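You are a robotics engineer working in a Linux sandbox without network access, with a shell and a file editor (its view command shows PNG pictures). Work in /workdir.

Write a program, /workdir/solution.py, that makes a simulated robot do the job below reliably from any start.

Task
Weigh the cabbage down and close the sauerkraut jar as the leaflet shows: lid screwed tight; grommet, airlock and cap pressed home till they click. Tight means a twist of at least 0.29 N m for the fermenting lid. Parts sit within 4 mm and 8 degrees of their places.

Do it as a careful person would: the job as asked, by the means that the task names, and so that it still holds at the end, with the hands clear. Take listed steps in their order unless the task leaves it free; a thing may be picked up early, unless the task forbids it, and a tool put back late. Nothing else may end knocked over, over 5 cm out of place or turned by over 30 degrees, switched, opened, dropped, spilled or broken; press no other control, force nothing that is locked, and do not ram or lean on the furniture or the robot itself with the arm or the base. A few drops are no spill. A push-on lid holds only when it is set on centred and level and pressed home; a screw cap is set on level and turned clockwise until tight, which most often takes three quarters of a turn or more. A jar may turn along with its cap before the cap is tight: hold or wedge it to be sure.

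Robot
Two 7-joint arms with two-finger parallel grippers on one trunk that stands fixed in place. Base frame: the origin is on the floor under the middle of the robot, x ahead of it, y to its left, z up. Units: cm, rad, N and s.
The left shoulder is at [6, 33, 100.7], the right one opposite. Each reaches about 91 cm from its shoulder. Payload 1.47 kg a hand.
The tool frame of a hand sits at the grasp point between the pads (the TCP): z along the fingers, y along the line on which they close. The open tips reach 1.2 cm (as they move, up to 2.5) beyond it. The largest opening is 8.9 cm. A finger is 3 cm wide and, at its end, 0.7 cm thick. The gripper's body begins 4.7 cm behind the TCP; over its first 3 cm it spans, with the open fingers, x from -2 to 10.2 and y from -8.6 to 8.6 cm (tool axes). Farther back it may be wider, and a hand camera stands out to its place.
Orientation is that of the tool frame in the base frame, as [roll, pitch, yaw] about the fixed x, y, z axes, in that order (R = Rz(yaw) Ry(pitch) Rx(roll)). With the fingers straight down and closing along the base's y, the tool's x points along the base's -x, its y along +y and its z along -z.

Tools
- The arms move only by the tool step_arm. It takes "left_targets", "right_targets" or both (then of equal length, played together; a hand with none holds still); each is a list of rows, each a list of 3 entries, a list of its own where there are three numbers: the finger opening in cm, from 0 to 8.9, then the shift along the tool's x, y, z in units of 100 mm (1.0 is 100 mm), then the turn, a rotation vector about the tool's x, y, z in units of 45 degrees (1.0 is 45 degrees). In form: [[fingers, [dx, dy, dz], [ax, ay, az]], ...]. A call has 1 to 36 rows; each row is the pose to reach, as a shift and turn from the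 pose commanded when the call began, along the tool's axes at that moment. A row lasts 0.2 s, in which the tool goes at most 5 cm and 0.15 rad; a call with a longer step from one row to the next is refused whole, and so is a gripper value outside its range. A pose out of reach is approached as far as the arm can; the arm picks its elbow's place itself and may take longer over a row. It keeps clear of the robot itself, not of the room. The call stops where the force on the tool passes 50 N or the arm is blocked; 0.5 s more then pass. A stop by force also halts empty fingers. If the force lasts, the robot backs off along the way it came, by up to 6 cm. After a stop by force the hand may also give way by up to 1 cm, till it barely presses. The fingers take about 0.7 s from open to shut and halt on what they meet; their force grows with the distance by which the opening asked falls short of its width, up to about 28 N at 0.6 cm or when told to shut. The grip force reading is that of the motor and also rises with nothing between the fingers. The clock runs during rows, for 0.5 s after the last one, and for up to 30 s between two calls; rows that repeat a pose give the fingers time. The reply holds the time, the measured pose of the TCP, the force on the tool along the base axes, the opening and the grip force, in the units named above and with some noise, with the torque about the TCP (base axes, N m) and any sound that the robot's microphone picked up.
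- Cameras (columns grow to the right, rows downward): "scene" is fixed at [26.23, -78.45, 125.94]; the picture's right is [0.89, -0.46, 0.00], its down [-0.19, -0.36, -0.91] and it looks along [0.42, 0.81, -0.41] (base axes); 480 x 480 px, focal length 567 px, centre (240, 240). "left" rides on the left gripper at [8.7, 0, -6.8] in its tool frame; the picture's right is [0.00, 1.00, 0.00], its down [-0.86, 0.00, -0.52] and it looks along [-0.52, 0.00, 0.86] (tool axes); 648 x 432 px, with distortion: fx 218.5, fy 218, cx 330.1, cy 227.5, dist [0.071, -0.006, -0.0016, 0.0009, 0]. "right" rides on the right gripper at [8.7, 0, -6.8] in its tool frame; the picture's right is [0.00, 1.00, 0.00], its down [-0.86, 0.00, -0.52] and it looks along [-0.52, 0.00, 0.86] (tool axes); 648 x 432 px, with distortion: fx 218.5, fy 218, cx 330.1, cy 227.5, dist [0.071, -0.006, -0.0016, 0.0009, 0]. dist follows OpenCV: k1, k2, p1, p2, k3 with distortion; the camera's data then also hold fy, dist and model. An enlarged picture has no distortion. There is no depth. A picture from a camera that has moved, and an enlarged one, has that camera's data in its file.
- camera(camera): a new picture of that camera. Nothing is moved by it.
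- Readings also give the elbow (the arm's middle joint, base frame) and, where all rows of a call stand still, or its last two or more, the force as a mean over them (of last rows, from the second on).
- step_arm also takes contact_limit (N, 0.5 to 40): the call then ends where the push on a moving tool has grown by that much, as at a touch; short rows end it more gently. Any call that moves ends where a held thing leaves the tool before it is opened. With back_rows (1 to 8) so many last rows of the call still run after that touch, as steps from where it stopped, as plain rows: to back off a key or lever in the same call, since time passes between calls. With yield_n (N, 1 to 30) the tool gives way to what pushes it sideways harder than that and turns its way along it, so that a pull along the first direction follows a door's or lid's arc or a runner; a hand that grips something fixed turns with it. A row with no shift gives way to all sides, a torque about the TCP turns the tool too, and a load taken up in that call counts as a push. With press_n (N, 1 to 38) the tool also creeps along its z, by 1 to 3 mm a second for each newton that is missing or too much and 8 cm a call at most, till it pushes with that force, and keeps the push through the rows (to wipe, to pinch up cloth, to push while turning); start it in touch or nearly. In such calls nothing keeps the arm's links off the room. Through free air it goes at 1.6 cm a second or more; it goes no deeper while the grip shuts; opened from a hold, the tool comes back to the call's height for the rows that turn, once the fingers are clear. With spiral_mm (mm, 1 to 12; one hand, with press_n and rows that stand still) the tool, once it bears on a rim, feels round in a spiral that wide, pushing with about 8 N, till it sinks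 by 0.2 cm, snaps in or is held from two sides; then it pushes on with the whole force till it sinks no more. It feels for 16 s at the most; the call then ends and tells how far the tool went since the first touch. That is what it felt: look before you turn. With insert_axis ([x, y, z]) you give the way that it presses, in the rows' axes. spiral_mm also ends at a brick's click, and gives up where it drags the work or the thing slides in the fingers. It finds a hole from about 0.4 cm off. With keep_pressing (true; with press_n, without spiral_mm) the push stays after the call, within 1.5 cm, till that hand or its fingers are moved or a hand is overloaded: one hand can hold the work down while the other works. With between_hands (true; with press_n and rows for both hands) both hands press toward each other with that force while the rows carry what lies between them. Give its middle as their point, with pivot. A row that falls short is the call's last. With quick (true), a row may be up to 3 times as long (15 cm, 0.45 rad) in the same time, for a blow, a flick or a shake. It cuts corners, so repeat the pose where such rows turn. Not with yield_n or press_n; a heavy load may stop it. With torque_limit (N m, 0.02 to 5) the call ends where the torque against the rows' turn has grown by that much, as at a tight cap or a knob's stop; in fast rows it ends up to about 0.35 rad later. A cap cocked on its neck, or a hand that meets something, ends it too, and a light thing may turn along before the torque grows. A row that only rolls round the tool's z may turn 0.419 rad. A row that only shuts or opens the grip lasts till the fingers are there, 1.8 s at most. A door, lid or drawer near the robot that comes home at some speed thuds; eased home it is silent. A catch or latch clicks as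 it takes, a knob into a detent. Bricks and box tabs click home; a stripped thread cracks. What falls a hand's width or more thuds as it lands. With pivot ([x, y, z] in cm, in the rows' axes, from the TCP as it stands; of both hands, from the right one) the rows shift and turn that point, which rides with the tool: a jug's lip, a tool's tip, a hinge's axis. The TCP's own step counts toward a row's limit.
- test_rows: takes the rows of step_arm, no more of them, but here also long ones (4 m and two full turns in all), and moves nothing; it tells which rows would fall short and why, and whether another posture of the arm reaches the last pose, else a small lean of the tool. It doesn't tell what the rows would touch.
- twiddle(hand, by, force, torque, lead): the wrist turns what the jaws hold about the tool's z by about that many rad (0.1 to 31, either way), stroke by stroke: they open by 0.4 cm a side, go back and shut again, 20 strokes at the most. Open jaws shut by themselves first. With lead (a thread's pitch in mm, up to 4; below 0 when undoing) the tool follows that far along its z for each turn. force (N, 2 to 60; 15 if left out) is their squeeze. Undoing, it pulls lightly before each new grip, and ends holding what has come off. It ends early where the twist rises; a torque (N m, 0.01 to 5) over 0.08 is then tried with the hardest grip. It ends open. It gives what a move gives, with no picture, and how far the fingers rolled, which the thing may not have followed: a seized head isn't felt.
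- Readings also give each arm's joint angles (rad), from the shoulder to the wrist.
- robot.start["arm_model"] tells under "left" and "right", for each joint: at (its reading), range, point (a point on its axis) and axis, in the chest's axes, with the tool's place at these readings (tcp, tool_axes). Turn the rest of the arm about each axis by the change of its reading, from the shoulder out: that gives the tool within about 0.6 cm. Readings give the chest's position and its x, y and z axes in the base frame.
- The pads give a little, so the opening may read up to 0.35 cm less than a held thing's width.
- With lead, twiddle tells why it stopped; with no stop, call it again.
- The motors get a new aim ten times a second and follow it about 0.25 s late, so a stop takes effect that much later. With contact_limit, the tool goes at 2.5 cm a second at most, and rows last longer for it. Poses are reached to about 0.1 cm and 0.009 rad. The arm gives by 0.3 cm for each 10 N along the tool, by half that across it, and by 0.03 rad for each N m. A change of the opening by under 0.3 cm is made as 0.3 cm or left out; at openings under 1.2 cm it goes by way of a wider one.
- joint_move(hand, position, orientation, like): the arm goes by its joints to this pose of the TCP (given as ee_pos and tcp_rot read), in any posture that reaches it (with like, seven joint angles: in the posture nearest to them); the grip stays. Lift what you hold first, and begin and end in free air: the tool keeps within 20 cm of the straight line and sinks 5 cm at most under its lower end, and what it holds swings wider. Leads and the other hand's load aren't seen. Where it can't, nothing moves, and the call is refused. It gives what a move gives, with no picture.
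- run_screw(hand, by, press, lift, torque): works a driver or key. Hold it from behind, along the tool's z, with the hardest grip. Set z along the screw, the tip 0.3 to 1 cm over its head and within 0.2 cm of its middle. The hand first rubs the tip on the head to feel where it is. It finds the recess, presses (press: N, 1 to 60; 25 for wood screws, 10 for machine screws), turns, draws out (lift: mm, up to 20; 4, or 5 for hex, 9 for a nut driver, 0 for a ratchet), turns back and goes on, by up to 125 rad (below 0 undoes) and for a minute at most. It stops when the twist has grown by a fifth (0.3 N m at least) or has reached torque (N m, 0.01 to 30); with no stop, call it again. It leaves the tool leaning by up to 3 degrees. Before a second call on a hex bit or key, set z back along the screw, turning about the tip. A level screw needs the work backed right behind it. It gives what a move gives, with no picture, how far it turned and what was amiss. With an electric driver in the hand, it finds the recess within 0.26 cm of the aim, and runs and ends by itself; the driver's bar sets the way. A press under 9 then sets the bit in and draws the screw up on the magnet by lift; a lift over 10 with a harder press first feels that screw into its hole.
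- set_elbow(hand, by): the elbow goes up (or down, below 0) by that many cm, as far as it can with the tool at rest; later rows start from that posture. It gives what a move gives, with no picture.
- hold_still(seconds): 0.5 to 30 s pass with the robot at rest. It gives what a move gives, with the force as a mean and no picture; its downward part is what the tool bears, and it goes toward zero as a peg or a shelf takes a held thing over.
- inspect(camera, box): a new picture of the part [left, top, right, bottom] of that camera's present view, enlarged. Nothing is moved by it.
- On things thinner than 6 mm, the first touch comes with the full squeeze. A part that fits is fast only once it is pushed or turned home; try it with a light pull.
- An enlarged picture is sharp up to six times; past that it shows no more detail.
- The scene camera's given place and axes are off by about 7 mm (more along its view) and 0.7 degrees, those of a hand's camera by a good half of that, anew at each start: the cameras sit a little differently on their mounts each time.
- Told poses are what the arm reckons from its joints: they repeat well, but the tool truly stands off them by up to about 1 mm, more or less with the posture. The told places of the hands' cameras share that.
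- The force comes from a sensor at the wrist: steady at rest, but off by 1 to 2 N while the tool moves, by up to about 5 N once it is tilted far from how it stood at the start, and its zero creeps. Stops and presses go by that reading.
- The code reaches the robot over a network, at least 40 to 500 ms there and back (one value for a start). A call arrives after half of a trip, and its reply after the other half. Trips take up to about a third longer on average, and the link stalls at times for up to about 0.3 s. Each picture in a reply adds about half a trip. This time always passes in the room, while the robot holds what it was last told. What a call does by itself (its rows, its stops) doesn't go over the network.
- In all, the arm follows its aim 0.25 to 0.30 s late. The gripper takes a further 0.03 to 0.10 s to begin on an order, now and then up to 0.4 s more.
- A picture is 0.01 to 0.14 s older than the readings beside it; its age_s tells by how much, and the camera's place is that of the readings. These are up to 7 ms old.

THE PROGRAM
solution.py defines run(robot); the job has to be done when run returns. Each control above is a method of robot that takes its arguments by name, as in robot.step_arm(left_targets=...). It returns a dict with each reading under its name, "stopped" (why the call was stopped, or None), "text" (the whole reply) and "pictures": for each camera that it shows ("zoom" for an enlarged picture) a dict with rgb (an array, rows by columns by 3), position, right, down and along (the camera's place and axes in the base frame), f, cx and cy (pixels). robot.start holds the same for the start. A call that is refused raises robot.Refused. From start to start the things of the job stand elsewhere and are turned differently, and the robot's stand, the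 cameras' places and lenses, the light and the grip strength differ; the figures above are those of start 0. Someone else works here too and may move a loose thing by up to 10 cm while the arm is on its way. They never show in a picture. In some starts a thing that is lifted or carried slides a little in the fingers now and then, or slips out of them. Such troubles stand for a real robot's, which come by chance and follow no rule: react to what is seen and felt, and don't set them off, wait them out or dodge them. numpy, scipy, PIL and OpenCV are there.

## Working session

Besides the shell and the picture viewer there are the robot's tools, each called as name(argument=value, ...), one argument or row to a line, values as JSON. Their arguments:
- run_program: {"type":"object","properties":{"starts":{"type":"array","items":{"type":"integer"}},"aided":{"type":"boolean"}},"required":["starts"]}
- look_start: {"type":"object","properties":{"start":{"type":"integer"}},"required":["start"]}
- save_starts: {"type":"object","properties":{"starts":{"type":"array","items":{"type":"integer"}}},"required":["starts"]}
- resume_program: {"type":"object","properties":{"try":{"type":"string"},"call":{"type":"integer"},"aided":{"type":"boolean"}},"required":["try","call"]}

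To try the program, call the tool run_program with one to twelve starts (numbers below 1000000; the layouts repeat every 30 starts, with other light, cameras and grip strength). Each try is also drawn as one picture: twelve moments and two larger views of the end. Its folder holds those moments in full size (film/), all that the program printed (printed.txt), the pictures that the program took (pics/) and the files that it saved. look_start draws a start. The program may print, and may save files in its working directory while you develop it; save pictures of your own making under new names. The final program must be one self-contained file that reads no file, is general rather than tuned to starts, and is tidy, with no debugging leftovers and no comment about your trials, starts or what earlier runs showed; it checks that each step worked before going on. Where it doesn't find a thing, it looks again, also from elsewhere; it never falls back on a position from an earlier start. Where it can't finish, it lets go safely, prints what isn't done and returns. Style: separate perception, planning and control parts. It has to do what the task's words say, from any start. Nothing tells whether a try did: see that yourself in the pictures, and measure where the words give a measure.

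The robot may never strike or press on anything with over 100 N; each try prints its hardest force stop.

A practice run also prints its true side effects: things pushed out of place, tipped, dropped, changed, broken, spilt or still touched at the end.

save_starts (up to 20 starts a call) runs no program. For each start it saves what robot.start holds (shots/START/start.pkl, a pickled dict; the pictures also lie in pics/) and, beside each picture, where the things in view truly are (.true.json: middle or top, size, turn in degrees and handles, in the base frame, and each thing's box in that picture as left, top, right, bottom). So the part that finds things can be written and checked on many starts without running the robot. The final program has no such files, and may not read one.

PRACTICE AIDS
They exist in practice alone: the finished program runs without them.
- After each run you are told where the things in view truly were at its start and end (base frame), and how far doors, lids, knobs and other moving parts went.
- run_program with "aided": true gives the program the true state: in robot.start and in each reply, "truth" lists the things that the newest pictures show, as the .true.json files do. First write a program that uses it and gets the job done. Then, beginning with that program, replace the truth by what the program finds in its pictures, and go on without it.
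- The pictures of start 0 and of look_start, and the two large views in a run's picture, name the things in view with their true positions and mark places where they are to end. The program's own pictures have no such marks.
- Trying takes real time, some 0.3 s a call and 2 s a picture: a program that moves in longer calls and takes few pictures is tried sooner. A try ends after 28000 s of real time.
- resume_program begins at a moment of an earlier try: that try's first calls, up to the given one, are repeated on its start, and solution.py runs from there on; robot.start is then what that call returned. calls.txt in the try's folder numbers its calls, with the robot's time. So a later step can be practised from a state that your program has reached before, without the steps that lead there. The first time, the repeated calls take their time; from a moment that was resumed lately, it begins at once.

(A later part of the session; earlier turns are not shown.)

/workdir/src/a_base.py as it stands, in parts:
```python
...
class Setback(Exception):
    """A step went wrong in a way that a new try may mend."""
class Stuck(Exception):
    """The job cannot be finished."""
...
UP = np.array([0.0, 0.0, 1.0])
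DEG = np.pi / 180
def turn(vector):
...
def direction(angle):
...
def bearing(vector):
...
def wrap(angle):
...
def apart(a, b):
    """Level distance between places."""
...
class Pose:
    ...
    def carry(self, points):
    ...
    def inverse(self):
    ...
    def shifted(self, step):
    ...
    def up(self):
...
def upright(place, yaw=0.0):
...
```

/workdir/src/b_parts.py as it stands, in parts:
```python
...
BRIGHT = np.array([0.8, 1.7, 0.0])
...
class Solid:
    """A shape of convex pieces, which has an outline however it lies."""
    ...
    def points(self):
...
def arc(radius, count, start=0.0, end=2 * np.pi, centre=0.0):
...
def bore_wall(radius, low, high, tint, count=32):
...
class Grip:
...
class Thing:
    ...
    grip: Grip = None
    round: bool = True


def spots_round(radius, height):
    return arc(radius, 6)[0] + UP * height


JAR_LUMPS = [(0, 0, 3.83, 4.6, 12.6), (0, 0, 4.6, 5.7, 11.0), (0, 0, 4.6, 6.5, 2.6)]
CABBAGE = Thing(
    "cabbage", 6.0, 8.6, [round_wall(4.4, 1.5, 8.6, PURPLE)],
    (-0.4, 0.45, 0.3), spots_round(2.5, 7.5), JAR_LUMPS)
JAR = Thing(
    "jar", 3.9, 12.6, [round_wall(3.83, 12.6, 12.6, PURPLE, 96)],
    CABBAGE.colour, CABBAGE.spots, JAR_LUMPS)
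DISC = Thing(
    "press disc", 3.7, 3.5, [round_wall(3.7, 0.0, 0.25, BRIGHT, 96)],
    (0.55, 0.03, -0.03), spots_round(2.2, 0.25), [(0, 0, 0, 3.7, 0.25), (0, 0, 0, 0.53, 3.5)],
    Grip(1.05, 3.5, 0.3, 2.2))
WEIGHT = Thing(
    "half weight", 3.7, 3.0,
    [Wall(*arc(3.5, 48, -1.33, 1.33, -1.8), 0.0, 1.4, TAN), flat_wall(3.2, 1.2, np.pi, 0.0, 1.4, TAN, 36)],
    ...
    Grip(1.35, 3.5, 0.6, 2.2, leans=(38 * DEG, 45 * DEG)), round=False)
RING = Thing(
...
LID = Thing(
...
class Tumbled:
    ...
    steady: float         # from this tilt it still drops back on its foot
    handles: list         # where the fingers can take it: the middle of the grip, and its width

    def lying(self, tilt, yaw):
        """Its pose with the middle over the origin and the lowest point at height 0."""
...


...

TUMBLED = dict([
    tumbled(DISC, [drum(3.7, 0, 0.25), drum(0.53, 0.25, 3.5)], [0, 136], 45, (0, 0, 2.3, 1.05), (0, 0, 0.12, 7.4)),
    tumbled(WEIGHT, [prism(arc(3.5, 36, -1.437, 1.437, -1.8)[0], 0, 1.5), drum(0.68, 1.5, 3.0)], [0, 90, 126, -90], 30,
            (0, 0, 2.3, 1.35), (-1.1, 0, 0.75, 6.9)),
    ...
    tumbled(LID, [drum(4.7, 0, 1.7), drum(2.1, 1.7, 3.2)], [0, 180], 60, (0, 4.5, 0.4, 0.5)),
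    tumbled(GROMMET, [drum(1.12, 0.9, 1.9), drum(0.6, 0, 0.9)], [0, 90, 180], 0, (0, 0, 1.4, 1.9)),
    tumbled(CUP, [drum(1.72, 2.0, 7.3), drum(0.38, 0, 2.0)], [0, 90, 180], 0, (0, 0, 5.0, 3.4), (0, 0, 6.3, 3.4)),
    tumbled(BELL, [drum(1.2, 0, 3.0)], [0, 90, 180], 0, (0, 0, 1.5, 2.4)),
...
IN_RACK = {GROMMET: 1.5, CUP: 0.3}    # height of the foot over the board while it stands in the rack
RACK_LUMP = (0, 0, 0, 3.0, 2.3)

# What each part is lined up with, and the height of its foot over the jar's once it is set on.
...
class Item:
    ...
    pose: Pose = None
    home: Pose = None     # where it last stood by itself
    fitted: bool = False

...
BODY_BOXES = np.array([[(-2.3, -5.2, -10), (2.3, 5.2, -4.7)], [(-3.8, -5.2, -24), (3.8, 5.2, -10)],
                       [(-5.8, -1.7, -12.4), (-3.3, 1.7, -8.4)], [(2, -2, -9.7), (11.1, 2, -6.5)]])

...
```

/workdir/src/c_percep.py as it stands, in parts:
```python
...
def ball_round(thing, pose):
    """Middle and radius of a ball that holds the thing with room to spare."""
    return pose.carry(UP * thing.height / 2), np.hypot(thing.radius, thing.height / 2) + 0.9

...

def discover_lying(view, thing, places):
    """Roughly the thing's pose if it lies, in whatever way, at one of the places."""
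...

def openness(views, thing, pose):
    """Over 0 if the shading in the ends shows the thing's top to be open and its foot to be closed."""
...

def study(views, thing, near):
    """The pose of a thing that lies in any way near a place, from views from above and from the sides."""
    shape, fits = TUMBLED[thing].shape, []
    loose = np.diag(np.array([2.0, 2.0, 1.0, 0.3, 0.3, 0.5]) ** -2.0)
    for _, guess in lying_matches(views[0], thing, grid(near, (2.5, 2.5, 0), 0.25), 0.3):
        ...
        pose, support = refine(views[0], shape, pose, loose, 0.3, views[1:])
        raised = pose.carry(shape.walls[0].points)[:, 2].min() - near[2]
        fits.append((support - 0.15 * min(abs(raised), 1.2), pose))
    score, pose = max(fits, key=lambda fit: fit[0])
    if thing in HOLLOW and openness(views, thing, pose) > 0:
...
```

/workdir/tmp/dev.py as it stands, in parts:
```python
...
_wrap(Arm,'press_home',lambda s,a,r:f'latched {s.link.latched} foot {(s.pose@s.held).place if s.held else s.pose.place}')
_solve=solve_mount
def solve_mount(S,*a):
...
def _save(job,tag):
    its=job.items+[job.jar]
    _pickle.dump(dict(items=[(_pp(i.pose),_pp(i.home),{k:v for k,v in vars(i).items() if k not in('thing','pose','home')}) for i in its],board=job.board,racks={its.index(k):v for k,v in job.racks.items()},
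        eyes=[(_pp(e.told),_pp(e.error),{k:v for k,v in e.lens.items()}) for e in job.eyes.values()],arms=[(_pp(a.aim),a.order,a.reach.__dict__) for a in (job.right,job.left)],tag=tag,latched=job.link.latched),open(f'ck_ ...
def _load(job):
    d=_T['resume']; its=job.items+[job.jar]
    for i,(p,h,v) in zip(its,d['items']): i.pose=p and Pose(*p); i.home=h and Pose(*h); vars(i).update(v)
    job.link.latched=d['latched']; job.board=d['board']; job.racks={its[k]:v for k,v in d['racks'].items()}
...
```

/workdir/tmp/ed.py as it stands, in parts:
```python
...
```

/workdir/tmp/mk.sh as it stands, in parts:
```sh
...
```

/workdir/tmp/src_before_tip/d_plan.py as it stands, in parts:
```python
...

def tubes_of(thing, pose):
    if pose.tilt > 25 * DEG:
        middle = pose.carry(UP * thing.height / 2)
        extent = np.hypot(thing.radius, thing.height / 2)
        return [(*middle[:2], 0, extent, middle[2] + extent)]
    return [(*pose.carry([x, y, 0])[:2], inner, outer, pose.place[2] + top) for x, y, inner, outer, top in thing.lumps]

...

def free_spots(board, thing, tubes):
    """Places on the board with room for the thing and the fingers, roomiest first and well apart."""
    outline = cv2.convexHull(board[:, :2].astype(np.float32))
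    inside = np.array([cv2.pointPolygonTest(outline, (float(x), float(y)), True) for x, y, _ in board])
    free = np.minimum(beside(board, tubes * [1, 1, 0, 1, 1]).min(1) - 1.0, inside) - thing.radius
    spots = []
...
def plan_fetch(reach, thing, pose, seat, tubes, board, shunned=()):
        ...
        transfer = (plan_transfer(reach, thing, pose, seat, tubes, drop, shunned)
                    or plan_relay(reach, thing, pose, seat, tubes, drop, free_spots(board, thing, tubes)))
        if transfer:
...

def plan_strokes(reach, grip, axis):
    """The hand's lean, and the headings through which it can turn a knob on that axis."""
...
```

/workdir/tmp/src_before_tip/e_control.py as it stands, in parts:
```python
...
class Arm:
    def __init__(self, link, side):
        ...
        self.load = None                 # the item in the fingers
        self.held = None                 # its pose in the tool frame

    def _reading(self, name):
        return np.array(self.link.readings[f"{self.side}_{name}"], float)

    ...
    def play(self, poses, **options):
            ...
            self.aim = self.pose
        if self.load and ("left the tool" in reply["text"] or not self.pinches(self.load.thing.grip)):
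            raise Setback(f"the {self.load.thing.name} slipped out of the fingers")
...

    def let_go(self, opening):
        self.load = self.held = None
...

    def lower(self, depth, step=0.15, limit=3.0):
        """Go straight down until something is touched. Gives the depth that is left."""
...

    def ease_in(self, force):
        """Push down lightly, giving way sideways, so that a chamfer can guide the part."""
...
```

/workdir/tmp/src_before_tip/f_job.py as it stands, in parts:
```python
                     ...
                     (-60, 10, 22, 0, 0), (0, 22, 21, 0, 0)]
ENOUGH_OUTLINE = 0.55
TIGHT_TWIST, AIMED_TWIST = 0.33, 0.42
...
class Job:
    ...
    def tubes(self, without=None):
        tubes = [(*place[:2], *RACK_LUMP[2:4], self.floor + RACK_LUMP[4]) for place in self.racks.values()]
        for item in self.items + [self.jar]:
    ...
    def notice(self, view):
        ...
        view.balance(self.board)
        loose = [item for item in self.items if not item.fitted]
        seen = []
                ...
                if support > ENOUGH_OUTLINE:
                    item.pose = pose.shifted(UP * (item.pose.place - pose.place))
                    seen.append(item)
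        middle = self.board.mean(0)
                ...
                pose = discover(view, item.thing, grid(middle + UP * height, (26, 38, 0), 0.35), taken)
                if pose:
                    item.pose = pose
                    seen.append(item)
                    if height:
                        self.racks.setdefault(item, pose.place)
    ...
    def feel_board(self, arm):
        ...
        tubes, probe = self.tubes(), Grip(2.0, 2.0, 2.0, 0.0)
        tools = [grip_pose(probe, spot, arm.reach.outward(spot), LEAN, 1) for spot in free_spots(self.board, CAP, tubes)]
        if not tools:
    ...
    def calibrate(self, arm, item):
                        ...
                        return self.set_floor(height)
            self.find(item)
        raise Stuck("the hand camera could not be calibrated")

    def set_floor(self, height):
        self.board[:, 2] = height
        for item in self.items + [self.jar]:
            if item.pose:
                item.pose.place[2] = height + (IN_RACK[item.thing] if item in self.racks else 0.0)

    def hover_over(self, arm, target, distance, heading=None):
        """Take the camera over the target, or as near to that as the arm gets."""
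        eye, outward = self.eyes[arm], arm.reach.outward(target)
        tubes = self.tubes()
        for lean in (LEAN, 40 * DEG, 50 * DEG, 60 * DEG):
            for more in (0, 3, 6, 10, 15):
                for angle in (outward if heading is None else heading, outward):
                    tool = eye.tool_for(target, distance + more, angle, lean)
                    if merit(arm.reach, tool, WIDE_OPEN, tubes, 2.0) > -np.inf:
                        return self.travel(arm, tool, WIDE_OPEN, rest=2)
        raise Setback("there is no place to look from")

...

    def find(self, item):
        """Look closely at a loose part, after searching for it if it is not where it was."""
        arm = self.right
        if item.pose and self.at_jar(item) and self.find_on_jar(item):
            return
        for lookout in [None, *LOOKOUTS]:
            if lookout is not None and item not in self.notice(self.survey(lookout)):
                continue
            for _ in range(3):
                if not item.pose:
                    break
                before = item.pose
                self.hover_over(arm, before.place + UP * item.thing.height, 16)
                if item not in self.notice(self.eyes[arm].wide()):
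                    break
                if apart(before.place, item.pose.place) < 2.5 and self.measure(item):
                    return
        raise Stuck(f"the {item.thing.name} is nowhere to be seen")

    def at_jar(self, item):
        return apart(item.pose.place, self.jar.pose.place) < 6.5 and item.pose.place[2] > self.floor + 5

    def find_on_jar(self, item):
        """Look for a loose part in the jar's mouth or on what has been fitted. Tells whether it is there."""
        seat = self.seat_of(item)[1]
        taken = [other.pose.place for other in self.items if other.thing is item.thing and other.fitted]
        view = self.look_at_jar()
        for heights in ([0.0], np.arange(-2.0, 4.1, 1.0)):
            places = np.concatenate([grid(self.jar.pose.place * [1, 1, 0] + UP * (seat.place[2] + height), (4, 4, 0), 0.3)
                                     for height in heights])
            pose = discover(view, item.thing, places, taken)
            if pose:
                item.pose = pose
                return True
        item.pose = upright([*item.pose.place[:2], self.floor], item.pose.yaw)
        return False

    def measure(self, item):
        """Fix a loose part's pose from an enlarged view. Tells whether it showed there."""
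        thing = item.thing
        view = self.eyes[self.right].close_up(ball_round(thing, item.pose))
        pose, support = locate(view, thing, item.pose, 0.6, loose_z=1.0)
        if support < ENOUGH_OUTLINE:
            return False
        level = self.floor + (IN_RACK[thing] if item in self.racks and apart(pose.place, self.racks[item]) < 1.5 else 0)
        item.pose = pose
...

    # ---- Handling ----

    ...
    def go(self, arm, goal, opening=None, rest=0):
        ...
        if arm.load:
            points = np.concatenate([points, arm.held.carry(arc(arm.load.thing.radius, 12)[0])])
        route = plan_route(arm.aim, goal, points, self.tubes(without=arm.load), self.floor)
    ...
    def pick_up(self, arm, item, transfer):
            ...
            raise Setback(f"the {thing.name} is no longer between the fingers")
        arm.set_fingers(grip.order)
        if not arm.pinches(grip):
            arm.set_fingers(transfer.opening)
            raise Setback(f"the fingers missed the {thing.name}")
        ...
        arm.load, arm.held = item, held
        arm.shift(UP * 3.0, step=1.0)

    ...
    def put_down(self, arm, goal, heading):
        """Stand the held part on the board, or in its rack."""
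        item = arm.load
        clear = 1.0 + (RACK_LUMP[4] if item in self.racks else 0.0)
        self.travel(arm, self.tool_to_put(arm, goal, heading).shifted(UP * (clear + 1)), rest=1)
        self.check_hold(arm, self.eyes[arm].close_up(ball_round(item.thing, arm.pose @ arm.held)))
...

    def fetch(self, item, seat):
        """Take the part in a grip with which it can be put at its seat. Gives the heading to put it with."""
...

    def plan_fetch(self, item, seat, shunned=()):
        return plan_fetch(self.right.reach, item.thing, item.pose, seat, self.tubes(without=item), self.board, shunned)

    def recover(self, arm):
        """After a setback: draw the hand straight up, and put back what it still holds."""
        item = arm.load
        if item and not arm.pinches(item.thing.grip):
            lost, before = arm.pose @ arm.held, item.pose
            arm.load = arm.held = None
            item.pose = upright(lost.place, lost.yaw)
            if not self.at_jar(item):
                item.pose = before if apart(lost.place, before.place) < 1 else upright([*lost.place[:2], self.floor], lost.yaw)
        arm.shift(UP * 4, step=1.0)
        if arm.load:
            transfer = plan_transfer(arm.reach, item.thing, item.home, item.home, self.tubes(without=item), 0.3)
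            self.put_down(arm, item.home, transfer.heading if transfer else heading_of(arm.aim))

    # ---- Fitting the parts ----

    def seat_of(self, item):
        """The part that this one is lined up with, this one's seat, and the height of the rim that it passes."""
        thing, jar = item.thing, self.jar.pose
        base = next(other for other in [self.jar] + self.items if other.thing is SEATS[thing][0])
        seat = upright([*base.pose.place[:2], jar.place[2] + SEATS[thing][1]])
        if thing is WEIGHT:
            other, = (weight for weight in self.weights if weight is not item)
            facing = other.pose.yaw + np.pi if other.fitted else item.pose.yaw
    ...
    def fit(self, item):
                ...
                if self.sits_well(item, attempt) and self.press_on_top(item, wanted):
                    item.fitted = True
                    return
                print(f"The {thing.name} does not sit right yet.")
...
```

```bash
cd /workdir && python3 - <<'EOF'
exec(open('/workdir/tmp/ed.py').read())
# ---- parts
sub(P,"[prism(arc(3.5, 36, -1.437, 1.437, -1.8)[0], 0, 1.5), drum(0.68, 1.5, 3.0)], [0, 90, 126, -90], 30,","[prism(arc(3.5, 36, -1.42, 1.42, -1.8)[0], 0, 1.42), drum(0.6, 1.42, 3.0)], [0, 90, 126, -90], 30,")
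sub(P,"[drum(1.12, 0.9, 1.9), drum(0.6, 0, 0.9)]","[drum(1.15, 0.88, 1.9), drum(0.62, 0, 0.88)]")
sub(P,"[drum(1.72, 2.0, 7.3), drum(0.38, 0, 2.0)]","[drum(1.68, 2.05, 7.3), drum(0.38, 0, 2.05)]")
between(P,'    def lying(self, tilt, yaw):','TUMBLED = dict','''    surface: np.ndarray   # points on its walls and upper faces

    def lying(self, tilt, yaw):
        """Its pose with the middle over the origin and the lowest point at height 0."""
        axes = turn(UP * yaw) @ turn([0, tilt, 0])
        return Pose(-axes[:, 2] * [1, 1, 0] * self.shape.height / 2 - UP * (self.surface @ axes[2]).min(), axes)


def tumbled(thing, pieces, rests, steady, *handles):
    spots = thing.spots + 0.5 * UP * (pieces[0][:, 2].mean() - thing.spots[0, 2])
    shape = replace(thing, walls=[Solid(pieces, thing.walls[0].tint)], spots=spots, round=False)
    surface = []
    for low, high in (np.split(piece, 2) for piece in pieces):
        surface += [np.linspace(low, high, 5)] + ([] if thing is RING else [np.linspace(high, high[::-1], 9)])
    return thing, Tumbled(shape, tuple(np.array(rests) * DEG), steady * DEG, [(np.array(h[:3]), h[3]) for h in handles],
                          np.concatenate(surface).reshape(-1, 3))


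''')
sub(P,"its width\n\n    surface","its width\n    surface")
sub(P,'''    round: bool = True

''','''    round: bool = True

    @property
    def extent(self):
        """How far it reaches from its middle."""
        return np.hypot(self.radius, self.height / 2)

    def middle(self, pose):
        return pose.carry(UP * self.height / 2)

''')
sub(P,'''    home: Pose = None     # where it last stood by itself
''','''    fallen: bool = False  # it may lie in any way
''')
sub(P,'''RACK_LUMP = (0, 0, 0, 3.0, 2.3)
''','''RACK_RADIUS, RACK_HEIGHT = 3.0, 2.3
RACK_HOLE = Thing("rack", 0.5, 0.0, [bore_wall(0.48, 0.0, 0.0, BRIGHT)], WEIGHT.colour, spots_round(1.0, 0.0), [])
''')
sub(P,'''[(2, -2, -9.7), (11.1, 2, -6.5)]])''','''[(2, -2, -9.7), (11.1, 2, -6.5)],
                       [(-11, -7, -29), (5, 7, -21)]])''')
# ---- perception
sub(C,"return pose.carry(UP * thing.height / 2), np.hypot(thing.radius, thing.height / 2) + 0.9","return thing.middle(pose), thing.extent + 0.9")
between(C,'def discover_lying','def openness','''def discover_lying(view, thing, places, taken):
    """Roughly the thing's pose if it lies, in whatever way, at one of the places and not on a taken one."""
    core, surround = (view.likeness(thing.colour, places[:, None] + arc(radius, 12)[0] + UP * 0.8).mean(1)
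                      for radius in (3.8 if thing is RING else 0.4, thing.extent + 0.9))
    contrast, best, best_score = (core - surround) * view.sees(places), None, 0.4
    for _ in range(6):
        if contrast.max() < 0.3:
            break
        peak = places[np.argmax(contrast)]
        contrast[np.linalg.norm(places - peak, axis=1) < 4] = 0
        for score, pose in lying_matches(view, thing, grid(peak, (2.5, 2.5, 0), 0.35), 0.35):
            if score > best_score and all(apart(thing.middle(pose), other) > 2.0 for other in taken):
                best, best_score = pose, score
    return best


''')
sub(C,'''def study(views, thing, near):
    """The pose of a thing that lies in any way near a place, from views from above and from the sides."""
    shape, fits = TUMBLED[thing].shape, []
''','''def lowest_point(thing, pose):
    return pose.carry(TUMBLED[thing].surface)[:, 2].min()


def study(views, thing, near):
    """The pose of a thing that lies in any way near a place, and its score, from one view from above and others."""
    shape, fits = TUMBLED[thing].shape, []
''')
sub(C,'''        raised = pose.carry(shape.walls[0].points)[:, 2].min() - near[2]
        fits.append((support - 0.15 * min(abs(raised), 1.2), pose))
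''','''        fits.append((support - 0.15 * min(abs(lowest_point(thing, pose) - near[2]), 1.2), pose))
''')
# ---- planning
sub(PL,'''    if pose.tilt > 25 * DEG:
        middle = pose.carry(UP * thing.height / 2)
        extent = np.hypot(thing.radius, thing.height / 2)
        return [(*middle[:2], 0, extent, middle[2] + extent)]
''','''    if pose.tilt > STANDING:
        return [(*thing.middle(pose)[:2], 0, thing.extent, pose.carry(TUMBLED[thing].surface)[:, 2].max())]
''')
sub(PL,'''def tubes_of(thing, pose):''','''STANDING = 12 * DEG   # a thing that leans more has fallen over


def tubes_of(thing, pose):''')
sub(PL,'''def free_spots(board, thing, tubes):
    """Places on the board with room for the thing and the fingers, roomiest first and well apart."""''','''def free_spots(board, radius, tubes):
    """Places on the board with room for a thing of that radius and the fingers, roomiest first and well apart."""''')
sub(PL,"inside) - thing.radius","inside) - radius")
sub(PL,"free_spots(board, thing, tubes)))","free_spots(board, thing.radius, tubes)))")
sub(PL,'''def plan_strokes(''','''STEEPEST = 65 * DEG
APPROACH = 4.0        # the length of the straight way to and from a fallen part
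# Where on the pads the middle of a grip may lie, across and from the tip; the surest first.
PAD_SPOTS = sorted(product((0, 0.6, -0.6, 1.0, -1.0, 1.3, -1.3), (1.1, 0.7, 0.4, 0.2)),
                   key=lambda spot: -min(1.5 - abs(spot[0]), spot[1]))


@dataclass
class Tipping:
    """Take a fallen part with the tool at `grasp`, and let it go with the tool at `put`, to land at `spot`."""
    merit: float
    grip: Grip
    grasp: Pose
    put: Pose = None
    spot: np.ndarray = None


def clear_of(tool, grip, points, floor):
    """Whether the hand, open and nearly shut, is off the floor and off the points."""
    local = tool.inverse().carry(points)[:, None]
    for opening in (round(grip.width + 0.5, 1), grip.opening):
        boxes = np.sort(np.concatenate([finger_boxes(opening), BODY_BOXES]), axis=1)
        if (tool.carry(hand_points(opening))[:, 2].min() < floor + 0.2
                or np.all((local > boxes[:, 0]) & (local < boxes[:, 1]), axis=-1).any()):
            return False
    return True


def tipping_grasps(reach, thing, pose, tubes, floor):
    """Grasps that close along a level line square to the thing's axis, with their leans."""
    tumble = TUMBLED[thing]
    surface = pose.carry(tumble.surface)
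    headings = HEADINGS[::3] if pose.tilt > 176 * DEG else wrap(bearing(pose.up) + np.array([0, np.pi]))
    for heading, lean, (point, width) in product(headings, np.linspace(-STEEPEST, STEEPEST, 27), tumble.handles):
        axes = tool_axes(heading, lean)
        grip = Grip(width, min(width + 1.7, WIDE_OPEN), max(0.0, width - 0.7), point[2])
        for aside in {point[1], -point[1]}:
            middle = pose.carry(point * [1, 0, 1]) + aside * axes[:, 1]
            for across, depth in PAD_SPOTS if reach.spare(Pose(middle, axes)) > 0 else ():
                tool = Pose(middle - axes @ [across, 0, tip_length(width) - depth], axes)
                if clear_of(tool, grip, surface, floor):
                    worth = min(merit(reach, each, grip.opening, tubes, 0.1)
                                for each in (tool, tool.shifted(-APPROACH * axes[:, 2])))
                    if worth > -np.inf:
                        yield Tipping(worth + 3 * min(1.5 - abs(across), depth, 0.7), grip, tool), lean
                    break


def plan_tipping(reach, thing, pose, tubes, floor, spots, stands):
    """The best way to tip a fallen thing onto its foot at one of the stands, else to lay it better at a spot."""
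    tumble, options = TUMBLED[thing], []
    aims = [(tilt, -2 * tilt) for tilt in np.unique(np.linspace(0, tumble.steady, 5))] + [(pose.tilt, -14.0)]
    if pose.tilt > 110 * DEG and np.isclose(tumble.rests, np.pi / 2).any():
        aims.append((np.pi / 2, -7.0))
    for plan, lean in tipping_grasps(reach, thing, pose, tubes, floor):
        held = plan.grasp.inverse() @ pose
        for (tilt, gain), sense in product(aims, (1, -1)):
            put_lean = lean + sense * (pose.tilt - tilt)
            tool = Pose(np.zeros(3), tool_axes(0.0, put_lean))
            lowest = lowest_point(thing, tool @ held)
            drop = max(0.0, lowest + 0.2 - tool.carry(hand_points(round(plan.grip.width, 1)))[:, 2].min())
            if abs(put_lean) <= STEEPEST and (tool @ held).tilt < tilt + 8 * DEG and drop < 1.5:
                options.append((plan.merit + gain - 3 * drop, plan, tool.shifted(UP * (drop - lowest)), held, tilt))

    found = []
    for worth, plan, tool, held, tilt in sorted(options, key=lambda option: -option[0])[:400]:
        part, stood = tool @ held, tilt <= tumble.steady
        sway = direction(bearing(part.up)) * (thing.radius * (1 - np.cos(tilt)) + thing.height / 2 * np.sin(tilt))
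        tool = tool.shifted((sway * stood - thing.middle(part)) * [1, 1, 0])
        for spot, heading in product(stands if stood else spots, HEADINGS[::2]):
            put = upright(spot, heading) @ tool
            toward_robot = -np.cos(bearing((put @ held).up) - reach.outward(spot))
            total = worth + merit(reach, put, plan.grip.opening, tubes, 0.3) + (0 if stood else 3 * toward_robot)
            if total > -np.inf:
                found.append(replace(plan, merit=total, put=put, spot=spot))
        if len(found) > 300:
            break
    return max(found, key=lambda plan: plan.merit, default=None)


def plan_strokes(''')
# ---- control
sub(E,'''        self.held = None                 # its pose in the tool frame
''','''        self.held = None                 # its pose in the tool frame
        self.grip = None                 # how it is held
        self.taken_at = None             # the tool's pose when it was taken
''')
sub(E,"not self.pinches(self.load.thing.grip)","not self.pinches(self.grip)")
sub(E,'''    def let_go(self, opening):''','''    def take(self, item, grip, opening):
        """Shut the fingers on the item; open them again if they find nothing of the right width."""
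        self.set_fingers(grip.order)
        if not self.pinches(grip):
            self.set_fingers(opening)
            raise Setback(f"the fingers missed the {item.thing.name}")
        self.load, self.grip, self.taken_at = item, grip, self.aim

    def let_go(self, opening):''')
between(E,'    def lower(self','    def ease_in','''    def lower(self, depth, step=0.15, limit=3.0, way=-UP):
        """Go straight down, or that way, until something is touched. Gives the depth that is left."""
        goal = self.pose.place + depth * way

        def left():
            return (goal - self.pose.place) @ way

        for _ in range(3):
            free = self._reading("wrist_force")
            if not self.shift(left() * way, step=step, contact_limit=limit) or left() < 0.15:
                break
            touched = left()
            self.shift(0.2 * way, rest=2)
            if touched - left() < 0.1 or (free - self.force) @ way > 2.5:
                self.move(self.pose, step=1)
                break
        return left()

''')
# ---- job
sub(J,"tubes = [(*place[:2], *RACK_LUMP[2:4], self.floor + RACK_LUMP[4]) for","tubes = [(*place[:2], 0, RACK_RADIUS, self.floor + RACK_HEIGHT) for")
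sub(J,"loose = [item for item in self.items if not item.fitted]","loose = [item for item in self.items if not item.fitted and not item.fallen]")
sub(J,"free_spots(self.board, CAP, tubes)","free_spots(self.board, 2.0, tubes)")
between(J,'    def find(self, item):','    def find_on_jar','''    def find(self, item):
        """Look closely at a loose part, after searching for it if it is not where it was."""
        arm = self.right
        if item.pose and self.at_jar(item) and self.find_on_jar(item):
            return
        for lookout in [None, *LOOKOUTS]:
            if lookout is not None and not self.spot(item, self.survey(lookout)):
                continue
            for _ in range(3):
                if not item.pose:
                    break
                before = item.thing.middle(item.pose)
                self.hover_over(arm, before + UP * item.thing.height / 2, 16)
                if not self.spot(item, self.eyes[arm].wide()):
                    break
                if apart(before, item.thing.middle(item.pose)) < 2.5:
                    if (not item.fallen and self.measure(item)) or self.study(item):
                        return
                    break
        raise Stuck(f"the {item.thing.name} is nowhere to be seen")

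    def spot(self, item, view):
        """Look for a part in a wide view, standing or lying, on the board or on the jar. Tells whether it is there."""
        if item in self.notice(view):
            return True
        on_jar = self.jar.pose.place + UP * (SEATS[LID][1] + 1.2 if self.lid.fitted else CABBAGE.height)
        places = np.concatenate([grid(self.board.mean(0), (28, 42, 0), 0.5), grid(on_jar, (4, 4, 0), 0.5)])
        twins = [other.pose.place for other in self.items if other.thing is item.thing and other is not item and other.pose]
        pose = discover_lying(view, item.thing, places, twins)
        if pose:
            item.pose, item.fallen = pose, True
        return bool(pose)

    def study(self, item):
        """Look at a part from above and from the sides to tell how it lies. Tells whether it was made out."""
        arm, thing = self.right, item.thing
        middle, views = thing.middle(item.pose), []
        for offset in STUDY_LOOKS:
            self.hover_over(arm, middle + turn(UP * arm.reach.outward(middle)) @ offset, 16)
            views.append(self.eyes[arm].close_up((middle, thing.extent + 2.5)))
        pose, score = study(views, thing, np.array([*middle[:2], lowest_point(thing, item.pose)]))
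        if score < 0.35:
            return False
        item.fallen = pose.tilt > STANDING
        item.pose = pose if item.fallen else upright(pose.place, pose.yaw)
        if not item.fallen:
            self.hover_over(arm, pose.place + UP * thing.height, 16)
            self.measure(item)
        return True

    def at_jar(self, item):
        return apart(item.pose.place, self.jar.pose.place) < 6.5 and lowest_point(item.thing, item.pose) > self.floor + 5

''')
sub(J,'''            if pose:
                item.pose = pose
                return True
        item.pose = upright''','''            if pose:
                item.pose, item.fallen = pose, False
                return True
        item.pose = upright''')
sub(J,"        if support < ENOUGH_OUTLINE:\n            return False\n        level","        if support < 0.7:\n            return False\n        level")
between(J,"        item.pose = pose\n        if abs(pose.place[2] - level)","    # ---- Handling","""        if abs(pose.place[2] - level) > 0.45:
            return False
        item.pose = upright([*pose.place[:2], level], pose.yaw)
        return True

""")
sub(J,"arm.held.carry(arc(arm.load.thing.radius, 12)[0])","arm.held.carry(TUMBLED[arm.load.thing].surface[::7])")
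between(J,"        arm.set_fingers(grip.order)\n        if not arm.pinches(grip):\n            arm.set_fingers(transfer","        arm.shift(UP * 3.0, step=1.0)","""        arm.take(item, grip, transfer.opening)
        arm.held = arm.pose.inverse() @ upright([*pose.place[:2], guess.place[2]], guess.yaw)
        arm.held.place[1] = np.sign(arm.held.place[1]) * grip.aside
""")
sub(J,'''"""Stand the held part on the board, or in its rack."""
        item = arm.load
        clear = 1.0 + (RACK_LUMP[4] if item in self.racks else 0.0)
''','''"""Stand the held part on the board."""
        item, clear = arm.load, 1.0
''')
sub(J,'''    def fetch(self, item, seat):''','''    def stand_up(self, arm, item):
        """Tip a fallen part back onto its foot, or at least lay it so that this can be done next."""
        thing, tubes = item.thing, self.tubes(without=item)
        spots = free_spots(self.board, thing.extent, tubes)[:6]
        stands = [self.find_rack(item)] if thing is CUP else spots
        plan = plan_tipping(arm.reach, thing, item.pose, tubes, self.ground_under(item), spots, stands)
        if not plan:
            raise Stuck(f"the {thing.name} has fallen where the hand cannot take it")
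        way = plan.grasp.up
        self.travel(arm, plan.grasp.shifted(-APPROACH * way), plan.grip.opening, rest=1)
        arm.steer(np.zeros(3), plan.grasp.place - APPROACH * way, tolerance=0.08)
        if arm.lower(APPROACH, step=0.4, limit=4.0, way=way) > 0.3:
            arm.shift(-APPROACH * way)
            raise Setback(f"the fingers met something on their way to the {thing.name}")
        arm.take(item, plan.grip, plan.grip.opening)
        arm.held = plan.grasp.inverse() @ item.pose
        arm.shift(UP * 3.0, step=1.0)
        self.travel(arm, plan.put.shifted(UP * 3.0), rest=1)
        self.set_down(arm, plan.put)
        item.pose = upright(plan.spot)
        arm.let_go(plan.grip.opening)
        arm.shift(-APPROACH * plan.put.up, step=0.7)

    @staticmethod
    def set_down(arm, tool):
        """Lower the tool to the pose; where the held part catches on a hole's edge, feel round for the hole."""
        for offset in [np.zeros(3), *arc(0.3, 6)[0]]:
            arm.move(tool.shifted(offset + UP * 2.6), step=0.7, rest=1)
            arm.steer(np.zeros(3), tool.place + offset + UP * 2.6, tolerance=0.06)
            if arm.lower(2.8, step=0.2) < 1.0:
                return
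        raise Setback(f"the {arm.load.thing.name} could not be set down")

    def find_rack(self, item):
        """The place of the part's foot once it stands in its hole again."""
        if item not in self.racks:
            raise Stuck(f"there is no stand for the {item.thing.name}")
        hole = upright([*self.racks[item][:2], self.floor + RACK_HEIGHT])
        self.hover_over(self.right, hole.place, 15)
        pose, support = locate(self.eyes[self.right].close_up((hole.place, 3.0)), RACK_HOLE, hole, 1.5, loose_z=0.05)
        self.racks[item] = np.array([*(pose if support > ENOUGH_OUTLINE else hole).place[:2], self.floor + IN_RACK[item.thing]])
        return self.racks[item]

    def ground_under(self, item):
        return min(self.floor, lowest_point(item.thing, item.pose) + 0.1)

    def fetch(self, item, seat):''')
between(J,"            self.find(item)\n            transfer = self.plan_fetch(item, seat, shunned)","    def plan_fetch(self",'''            try:
                self.find(item)
                if item.fallen:
                    self.stand_up(arm, item)
                    continue
                transfer = self.plan_fetch(item, seat, shunned)
                if not transfer:
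                    raise Stuck(f"the {item.thing.name} cannot be reached")
                shunned.append(heading_of(transfer.grasp))
                self.pick_up(arm, item, transfer)
                if transfer.goal is seat:
                    return transfer.heading
                self.put_down(arm, transfer.goal, transfer.heading)
                shunned.clear()
            except Setback as setback:
                print(f"Trying again: {setback}.")
                self.recover(arm)
        raise Stuck(f"the {item.thing.name} could not be picked up")

''')
between(J,"    def recover(self, arm):","    # ---- Fitting",'''    def recover(self, arm):
        """After a setback: draw the hand straight up, and put what it still holds back where it was taken."""
        item = arm.load
        if item and not arm.pinches(arm.grip):
            lost = arm.pose @ arm.held
            arm.load = arm.held = None
            item.pose, item.fallen = upright(lost.place, lost.yaw), True
            if not self.at_jar(item):
                item.pose.place[2] = self.floor
        arm.shift(UP * 4, step=1.0)
        if arm.load:
            try:
                self.travel(arm, arm.taken_at.shifted(UP * 3.0), rest=1)
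                self.set_down(arm, arm.taken_at)
            except Setback:
                if not arm.pinches(arm.grip):
                    return self.recover(arm)
                arm.lower(arm.pose.place[2] - self.floor)
            item.pose = arm.pose @ arm.held
            arm.let_go(arm.grip.width + 0.8)
            arm.shift(UP * 4, step=1.0)

''')
sub(J,'''ENOUGH_OUTLINE = 0.55''','''# The camera's place, outward and to the left of a part that may have fallen over.
STUDY_LOOKS = np.array([(0, 0, 0), (-3, 11, -2), (-9, 0, 0), (-3, -11, -2)], float)
ENOUGH_OUTLINE = 0.55''')
sub(J,'''                    item.fitted = True
                    return''','''                    item.fitted, item.fallen = True, False
                    return''')
# dev wrapper
sub(D,"(_pp(i.pose),_pp(i.home),","(_pp(i.pose),None,")
sub(D,"i.home=h and Pose(*h); ","")
sub(D,"_solve=solve_mount",'''_study=study
def study(views,thing,near):
    p,s=_study(views,thing,near)
    print(f'   [{_T["n"]}] STUDY {thing.name} mid {thing.middle(p)} tilt {p.tilt/DEG:.1f} az {bearing(p.up)/DEG:.0f} score {s:.2f} open {openness(views,thing,p):.2f}',_true(thing,p)); return p,s
_pt=plan_tipping
def plan_tipping(reach,thing,pose,*a):
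    t=_time.process_time(); r=_pt(reach,thing,pose,*a)
    ln=lambda T:'h %.0f lean %.0f'%(heading_of(T)/DEG,np.arctan2(T.up@direction(heading_of(T)),-T.up[2])/DEG)
    if r: e=r.put@r.grasp.inverse()@pose; print(f'   TIP {thing.name} {pose.tilt/DEG:.0f}->{e.tilt/DEG:.0f} w {r.grip.width} {ln(r.grasp)} -> {ln(r.put)} spot {r.spot} drop {lowest_point(thing,e)-r.spot[2]:.2f} merit {r.merit:.1f} cpu {_time.process_time()-t:.1f}')
    return r
_wrap(Arm,'take',lambda s,a,r:f'w {s.width} f {s._reading("gripper_force")} q {s._reading("joint angles")}' if a[0].fallen else '')
_solve=solve_mount''')
EOF
grep -n 'home' src/*.py | grep -v press_home | head; tmp/mk.sh; cat > tmp/t22.py <<'EOF'
exec(open('/workdir/tmp/vw.py').read())
import time
s=pickle.load(open('/workdir/shots/0/start.pkl','rb')); reach=Reach(s,'right')
board=area_within(np.array([[56.5,-35,75.],[90,-35,75],[90,17,75],[56.5,17,75]]))
L=[(DISC,62.5,3.5),(WEIGHT,62.5,12.6),(WEIGHT,73,12.6),(RING,62.5,-7.6),(LID,62.5,-19.8),(GROMMET,74,-25),(CUP,74,-30.8),(BELL,60,-29),(CAP,66.5,-31.2)]
ln=lambda T:'%4.0f/%3.0f'%(heading_of(T)/DEG,np.arctan2(T.up@direction(heading_of(T)),-T.up[2])/DEG)
def tubes(k):
    T=[(74,-25,0,3,77.3),(74,-30.8,0,3,77.3)]+tubes_of(JAR,upright([81.5,-9,75]))
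    for th,x,y in L[k+1:]: T+=tubes_of(th,upright([x,y,75+IN_RACK.get(th,0)],-np.pi/2))
    return np.array(T,float)
def chain(k,tilt,yaw,xy):
    th=L[k][0]; pose=TUMBLED[th].lying(tilt,yaw).shifted([*xy,75]); T=tubes(k); out=''; t=time.time()
    for _ in range(4):
        spots=free_spots(board,th.extent,T)[:6]
        r=plan_tipping(reach,th,pose,T,75.,spots,[np.array([74,-30.8,75.3])] if th is CUP else spots)
        if not r: return out+' NONE',False,time.time()-t
        e=r.put@r.grasp.inverse()@pose; d=lowest_point(th,e)-r.spot[2]
        out+=f' [{ln(r.grasp)} >{ln(r.put)} w{r.grip.width} t{e.tilt/DEG:.0f} d{d:.1f}]'
        if e.tilt<TUMBLED[th].steady+.1: return out,True,time.time()-t
        pose=e.shifted(-UP*d)
    return out+' LOOP',False,time.time()-t
if __name__=='__main__':
  for k in (0,2,3,4,5,6,7,8):
    th=L[k][0]
    for tilt in TUMBLED[th].rests[1:]:
        for yaw in ((0,) if tilt>3 else (20,200)):
            o,ok,t=chain(k,tilt,yaw*DEG,(70.5,2.5) if k else (71.5,2.5))
            print(f'{th.name[-7:]:7s} {tilt/DEG:4.0f} {yaw:3d} {t:4.1f}s',o)
EOF
python3 tmp/t22.py
```

```text
src/e_control.py:10:    """Passes calls to the robot and keeps the latest readings and the count of joints heard to click home."""
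src/f_job.py:545:        """Press with the fingertips until that many joints have clicked home. Tells whether they have."""
src/f_job.py:562:        """Bring a part to its seat and, if it is one that clicks, press it home."""
1902 solution.py
ss disc  136  20  2.0s  [  20/ 30 > 110/ 30 w7.4 t136 d-0.0] [ 110/  5 > 130/  5 w7.4 t136 d0.0] [ 130/-30 >  30/ 61 w7.4 t45 d0.0]
ss disc  136 200  0.6s  [  20/ 55 > 150/-36 w7.4 t45 d0.0]
 weight   90  20  0.5s  [  20/  5 >  30/ 65 w6.9 t30 d0.0]
 weight   90 200  0.7s  [  20/ 45 > 150/-22 w6.9 t22 d0.0]
 weight  126  20  2.0s  [  20/ 15 > -30/ 51 w6.9 t90 d-0.0] [ -30/ 30 > -30/ 30 w6.9 t90 d0.0] [ -30/ 30 > -30/ 30 w6.9 t90 d0.0] [ -30/ 30 > -30/ 30 w6.9 t90 d0.0] LOOP
 weight  126 200  0.5s  [  20/ 55 > 150/-41 w6.9 t30 d0.0]
 weight  -90  20  0.3s  [  20/ 10 > 150/-50 w1.35 t30 d0.0]
 weight  -90 200  1.0s  [  20/ 20 >  90/ 20 w1.35 t90 d0.0] [  90/ 20 >  90/ 20 w1.35 t90 d0.0] [  90/ 20 >  90/ 20 w1.35 t90 d-0.0] [  90/ 20 >  90/ 20 w1.35 t90 d0.0] LOOP
ng ring  180   0  0.7s  [  40/ 65 > 110/-50 w0.55 t65 d0.3]
lid      180   0  1.2s  [  40/ 65 >  90/-55 w0.5 t60 d1.3]
grommet   90  20  0.5s  [  20/ 15 >-110/ 15 w1.9 t90 d-0.0] [  70/ 55 > 110/-35 w1.9 t0 d0.8]
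grommet   90 200  0.2s  [  20/ 60 >  90/-30 w1.9 t0 d0.7]
grommet  180   0  0.8s  [  40/ 65 >  70/-25 w1.9 t90 d0.4] [  70/ 55 > 110/-35 w1.9 t0 d0.8]
ock cup   90  20  0.5s  [  20/ 20 >-110/ 20 w3.4 t90 d0.0] [-110/-25 >  10/ 65 w3.4 t0 d0.0]
ock cup   90 200  0.2s  [  20/ 35 > 110/-55 w3.4 t0 d0.0]
ock cup  180   0  0.9s  [  40/ 65 > -30/-25 w3.4 t90 d0.2] [ -30/ 35 > 110/-55 w3.4 t0 d-0.0]
at bell   90  20  0.4s  [  20/ 15 >-110/ 15 w2.4 t90 d0.0] [  70/ 55 > 110/-35 w2.4 t0 d0.7]
at bell   90 200  0.2s  [  20/ 55 > 110/-35 w2.4 t0 d0.7]
at bell  180   0  0.6s  [  40/ 60 >  90/-30 w2.4 t90 d0.7] [  90/ 55 > 110/-35 w2.4 t0 d0.7]
ust cap   90  20  0.2s  [  20/ 10 >  30/ 65 w4.1 t35 d0.4]
ust cap   90 200  0.2s  [  20/ 60 >  30/ -4 w4.1 t26 d0.0]
ust cap  180   0  0.8s  [  40/ 65 > -50/-25 w4.1 t90 d0.0] [ -50/ 60 >  30/ -4 w4.1 t26 d-0.0]
```

```bash
cd /workdir && python3 - <<'EOF'
exec(open('/workdir/tmp/ed.py').read())
between(PL,'def plan_tipping(','def plan_strokes','''def tipping_turns(reach, thing, pose, tubes, floor, aims):
    """Ways to tip the thing to one of the aimed tilts, best first: the plan, its put at the origin, and the hold."""
    turns = []
    for plan, lean in tipping_grasps(reach, thing, pose, tubes, floor):
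        held = plan.grasp.inverse() @ pose
        for (tilt, gain), sense in product(aims, (1, -1)):
            put_lean = lean + sense * (pose.tilt - tilt)
            tool = Pose(np.zeros(3), tool_axes(0.0, put_lean))
            part = tool @ held
            lowest = lowest_point(thing, part)
            drop = max(0.0, lowest + 0.2 - tool.carry(hand_points(round(plan.grip.width, 1)))[:, 2].min())
            if abs(put_lean) <= STEEPEST and part.tilt < tilt + 8 * DEG and drop < 1.5:
                sway = thing.radius * (1 - np.cos(tilt)) + thing.height / 2 * np.sin(tilt)
                landing = thing.middle(part) - direction(bearing(part.up)) * sway * (tilt <= TUMBLED[thing].steady)
                turns.append((replace(plan, merit=plan.merit + gain - 3 * drop - 0.5 * (lean ** 2 + put_lean ** 2),
                                      put=tool.shifted([-landing[0], -landing[1], drop - lowest])), held))
    return sorted(turns, key=lambda each: -each[0].merit)


def tipping_puts(reach, turns, spots, tubes):
    """Those turns at the spots and headings that the hand can take: the plan, and the part's pose when let go."""
    found = []
    for plan, held in turns[:300]:
        for spot, heading in product(spots, HEADINGS[::2]):
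            put = upright(spot, heading) @ plan.put
            worth = merit(reach, put, plan.grip.opening, tubes, 0.3)
            if worth > -np.inf:
                found.append((replace(plan, merit=plan.merit + worth, put=put, spot=spot), put @ held))
        if len(found) > 600:
            break
    return sorted(found, key=lambda each: -each[0].merit)


def plan_tipping(reach, thing, pose, tubes, floor, stands, spots=()):
    """The best way to tip a fallen thing onto its foot at a stand, else to lay it at a spot so that this can follow."""
    tumble = TUMBLED[thing]
    aims = [(tilt, -2 * tilt) for tilt in np.unique(np.linspace(0, tumble.steady, 5))]
    direct = tipping_puts(reach, tipping_turns(reach, thing, pose, tubes, floor, aims), stands, tubes)
    if direct or not spots:
        return direct[0][0] if direct else None
    aims = [(pose.tilt, 0.0)] + [(tilt, 1.0) for tilt in tumble.rests if 0 < tilt < pose.tilt - 20 * DEG]
    ways = {}
    for plan, laid in tipping_puts(reach, tipping_turns(reach, thing, pose, tubes, floor, aims), spots, tubes):
        away = laid.up @ direction(reach.outward(plan.spot))
        ways.setdefault((tuple(plan.spot), *np.round(2 * laid.up)), (
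            plan.merit + 4 * (laid.up[2] - away) + 0.2 * reach.spare(Pose(plan.spot, tool_axes(0, 0))), plan, laid))
    ways = sorted(ways.values(), key=lambda way: -way[0])[:8]
    for _, plan, laid in ways:
        if plan_tipping(reach, thing, laid, tubes, plan.spot[2], stands):
            return plan
    return ways[0][1] if ways else None


''')
sub(J,"self.ground_under(item), spots, stands)","self.ground_under(item), stands, spots)")
sub(J,"spots = free_spots(self.board, thing.extent, tubes)[:6]","spots = free_spots(self.board, thing.extent, tubes)[:10]")
sub('/workdir/tmp/t22.py',"75.,spots,[np.array([74,-30.8,75.3])] if th is CUP else spots)","75.,[np.array([74,-30.8,75.3])] if th is CUP else spots,spots)")
sub('/workdir/tmp/t22.py',"[:6]","[:10]")
EOF
cat > tmp/t23.py <<'EOF'
__name__='x'; exec(open('/workdir/tmp/t22.py').read())
rng=np.random.default_rng(0)
for k in (0,1,2,3,4,5,6,7,8):
    th=L[k][0]; res=[]; tm=0; steps=[]
    while len(res)<10:
        xy=rng.uniform([60,-22],[80,10]); tilt=rng.choice([t for t in TUMBLED[th].rests[1:] if t<3 or th not in(CUP,)]); yaw=rng.uniform(0,6.28)
        p=TUMBLED[th].lying(tilt,yaw).shifted([*xy,75])
        if beside(p.carry(TUMBLED[th].surface),tubes(k)*[1,1,0,1,1]).min()<0.1: continue
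        o,ok,t=chain(k,tilt,yaw,xy); res.append(ok); tm=max(tm,t); steps.append(o.count('['))
        if not ok: print('   ',xy,'tilt %.0f az %.0f'%(tilt/DEG,bearing(p.up)/DEG),o[:130])
    print(th.name,sum(res),'/10 steps',steps,'max cpu %.1f'%tm)
EOF
python3 tmp/t23.py
```

```text
    [79.62 -0.06] tilt 136 az -126  NONE
press disc 9 /10 steps [3, 2, 1, 3, 2, 1, 1, 3, 0, 3] max cpu 5.1
    [70.   -8.39] tilt -90 az 178  NONE
    [76.04  7.55] tilt -90 az 14  NONE
half weight 8 /10 steps [1, 2, 1, 0, 1, 1, 1, 1, 0, 2] max cpu 2.0
    [68.13  7.12] tilt -90 az 116  NONE
half weight 9 /10 steps [1, 2, 2, 2, 1, 2, 0, 1, 2, 1] max cpu 2.7
sealing ring 10 /10 steps [1, 1, 1, 1, 1, 1, 1, 1, 1, 1] max cpu 1.0
lid 10 /10 steps [1, 1, 1, 1, 1, 1, 1, 1, 1, 1] max cpu 1.9
    [ 68.14 -21.99] tilt 180 az -92  [  10/-10 >  10/-10 w1.9 t180 d-0.0] [  10/  0 >  10/  0 w1.9 t180 d0.0] [  10/  0 >  10/  0 w1.9 t180 d0.0] [  10/  0 >  10/  0 
    [ 77.04 -17.55] tilt 90 az -65  NONE
    [79.64  5.  ] tilt 180 az 153  [  10/ 45 >  10/ 45 w1.9 t180 d0.0] [  10/  0 >  10/  0 w1.9 t180 d0.0] [  10/  0 >  10/  0 w1.9 t180 d0.0] [  10/  0 >  10/  0 w
    [79.59  9.17] tilt 90 az -89  NONE
    [61.88 -9.48] tilt 180 az 27  [  10/  0 >  10/  0 w1.9 t180 d0.0] [  10/  0 >  10/  0 w1.9 t180 d0.0] [  10/  0 >  10/  0 w1.9 t180 d0.0] [  10/  0 >  10/  0 w
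    [69.52 -8.29] tilt 180 az -149  [  40/ 25 >  10/ 25 w1.9 t180 d-0.0] [  10/  0 >  10/  0 w1.9 t180 d0.0] [  10/  0 >  10/  0 w1.9 t180 d0.0] [  10/  0 >  10/  0 
    [76.48  6.7 ] tilt 180 az 14  [  40/ 35 >  10/ 35 w1.9 t180 d-0.0] [  10/  0 >  10/  0 w1.9 t180 d0.0] [  10/  0 >  10/  0 w1.9 t180 d0.0] [  10/  0 >  10/  0 
grommet 3 /10 steps [2, 4, 0, 4, 0, 1, 4, 4, 1, 4] max cpu 21.1
airlock cup 10 /10 steps [2, 1, 2, 1, 2, 1, 1, 1, 2, 1] max cpu 0.9
    [ 62.73 -12.  ] tilt 180 az -102  [  10/  0 >  10/  0 w2.4 t180 d0.0] [  10/  0 >  10/  0 w2.4 t180 d0.0] [  10/  0 >  10/  0 w2.4 t180 d0.0] [  10/  0 >  10/  0 w
    [71.7  -6.75] tilt 90 az 92  NONE
    [ 79.51 -18.56] tilt 180 az 163  [  70/ 40 >  10/ 40 w2.4 t180 d0.0] [  10/  0 >  10/  0 w2.4 t180 d0.0] [  10/  0 >  10/  0 w2.4 t180 d0.0] [  10/  0 >  10/  0 w
    [ 67.89 -14.57] tilt 180 az -128  [  10/ 20 >  10/ 20 w2.4 t180 d0.0] [  10/  0 >  10/  0 w2.4 t180 d0.0] [  10/  0 >  10/  0 w2.4 t180 d0.0] [  10/  0 >  10/  0 w
    [ 74.52 -19.35] tilt 180 az 127  [-110/-10 >  10/-10 w2.4 t180 d0.0] [  10/  0 >  10/  0 w2.4 t180 d0.0] [  10/  0 >  10/  0 w2.4 t180 d0.0] [  10/  0 >  10/  0 w
    [70.4  -8.34] tilt 180 az 70  [  10/ 30 >  10/ 30 w2.4 t180 d0.0] [  10/  0 >  10/  0 w2.4 t180 d0.0] [  10/  0 >  10/  0 w2.4 t180 d0.0] [  10/  0 >  10/  0 w
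    [73.61  4.78] tilt 90 az -87  NONE
    [73.83  7.22] tilt 180 az 64  [  40/ 25 >  10/ 25 w2.4 t180 d0.0] [  10/  0 >  10/  0 w2.4 t180 d0.0] [  10/  0 >  10/  0 w2.4 t180 d0.0] [  10/  0 >  10/  0 w
    [ 74.96 -19.23] tilt 180 az 153  [-110/-10 >  10/-10 w2.4 t180 d0.0] [  10/  0 >  10/  0 w2.4 t180 d0.0] [  10/  0 >  10/  0 w2.4 t180 d0.0] [  10/  0 >  10/  0 w
float bell 1 /10 steps [4, 0, 1, 4, 4, 4, 4, 0, 4, 4] max cpu 10.5
    [ 60.1  -11.67] tilt 180 az -4  [  10/  0 >  10/  0 w4.1 t180 d0.0] [  10/  0 >  10/  0 w4.1 t180 d0.0] [  10/  0 >  10/  0 w4.1 t180 d0.0] [  10/  0 >  10/  0 w
    [79.17  0.93] tilt 90 az -7  NONE
    [71.49  9.47] tilt 90 az -80  NONE
    [ 75.21 -18.49] tilt 90 az 149  NONE
dust cap 6 /10 steps [1, 4, 1, 0, 0, 1, 2, 0, 2, 1] max cpu 15.4
```

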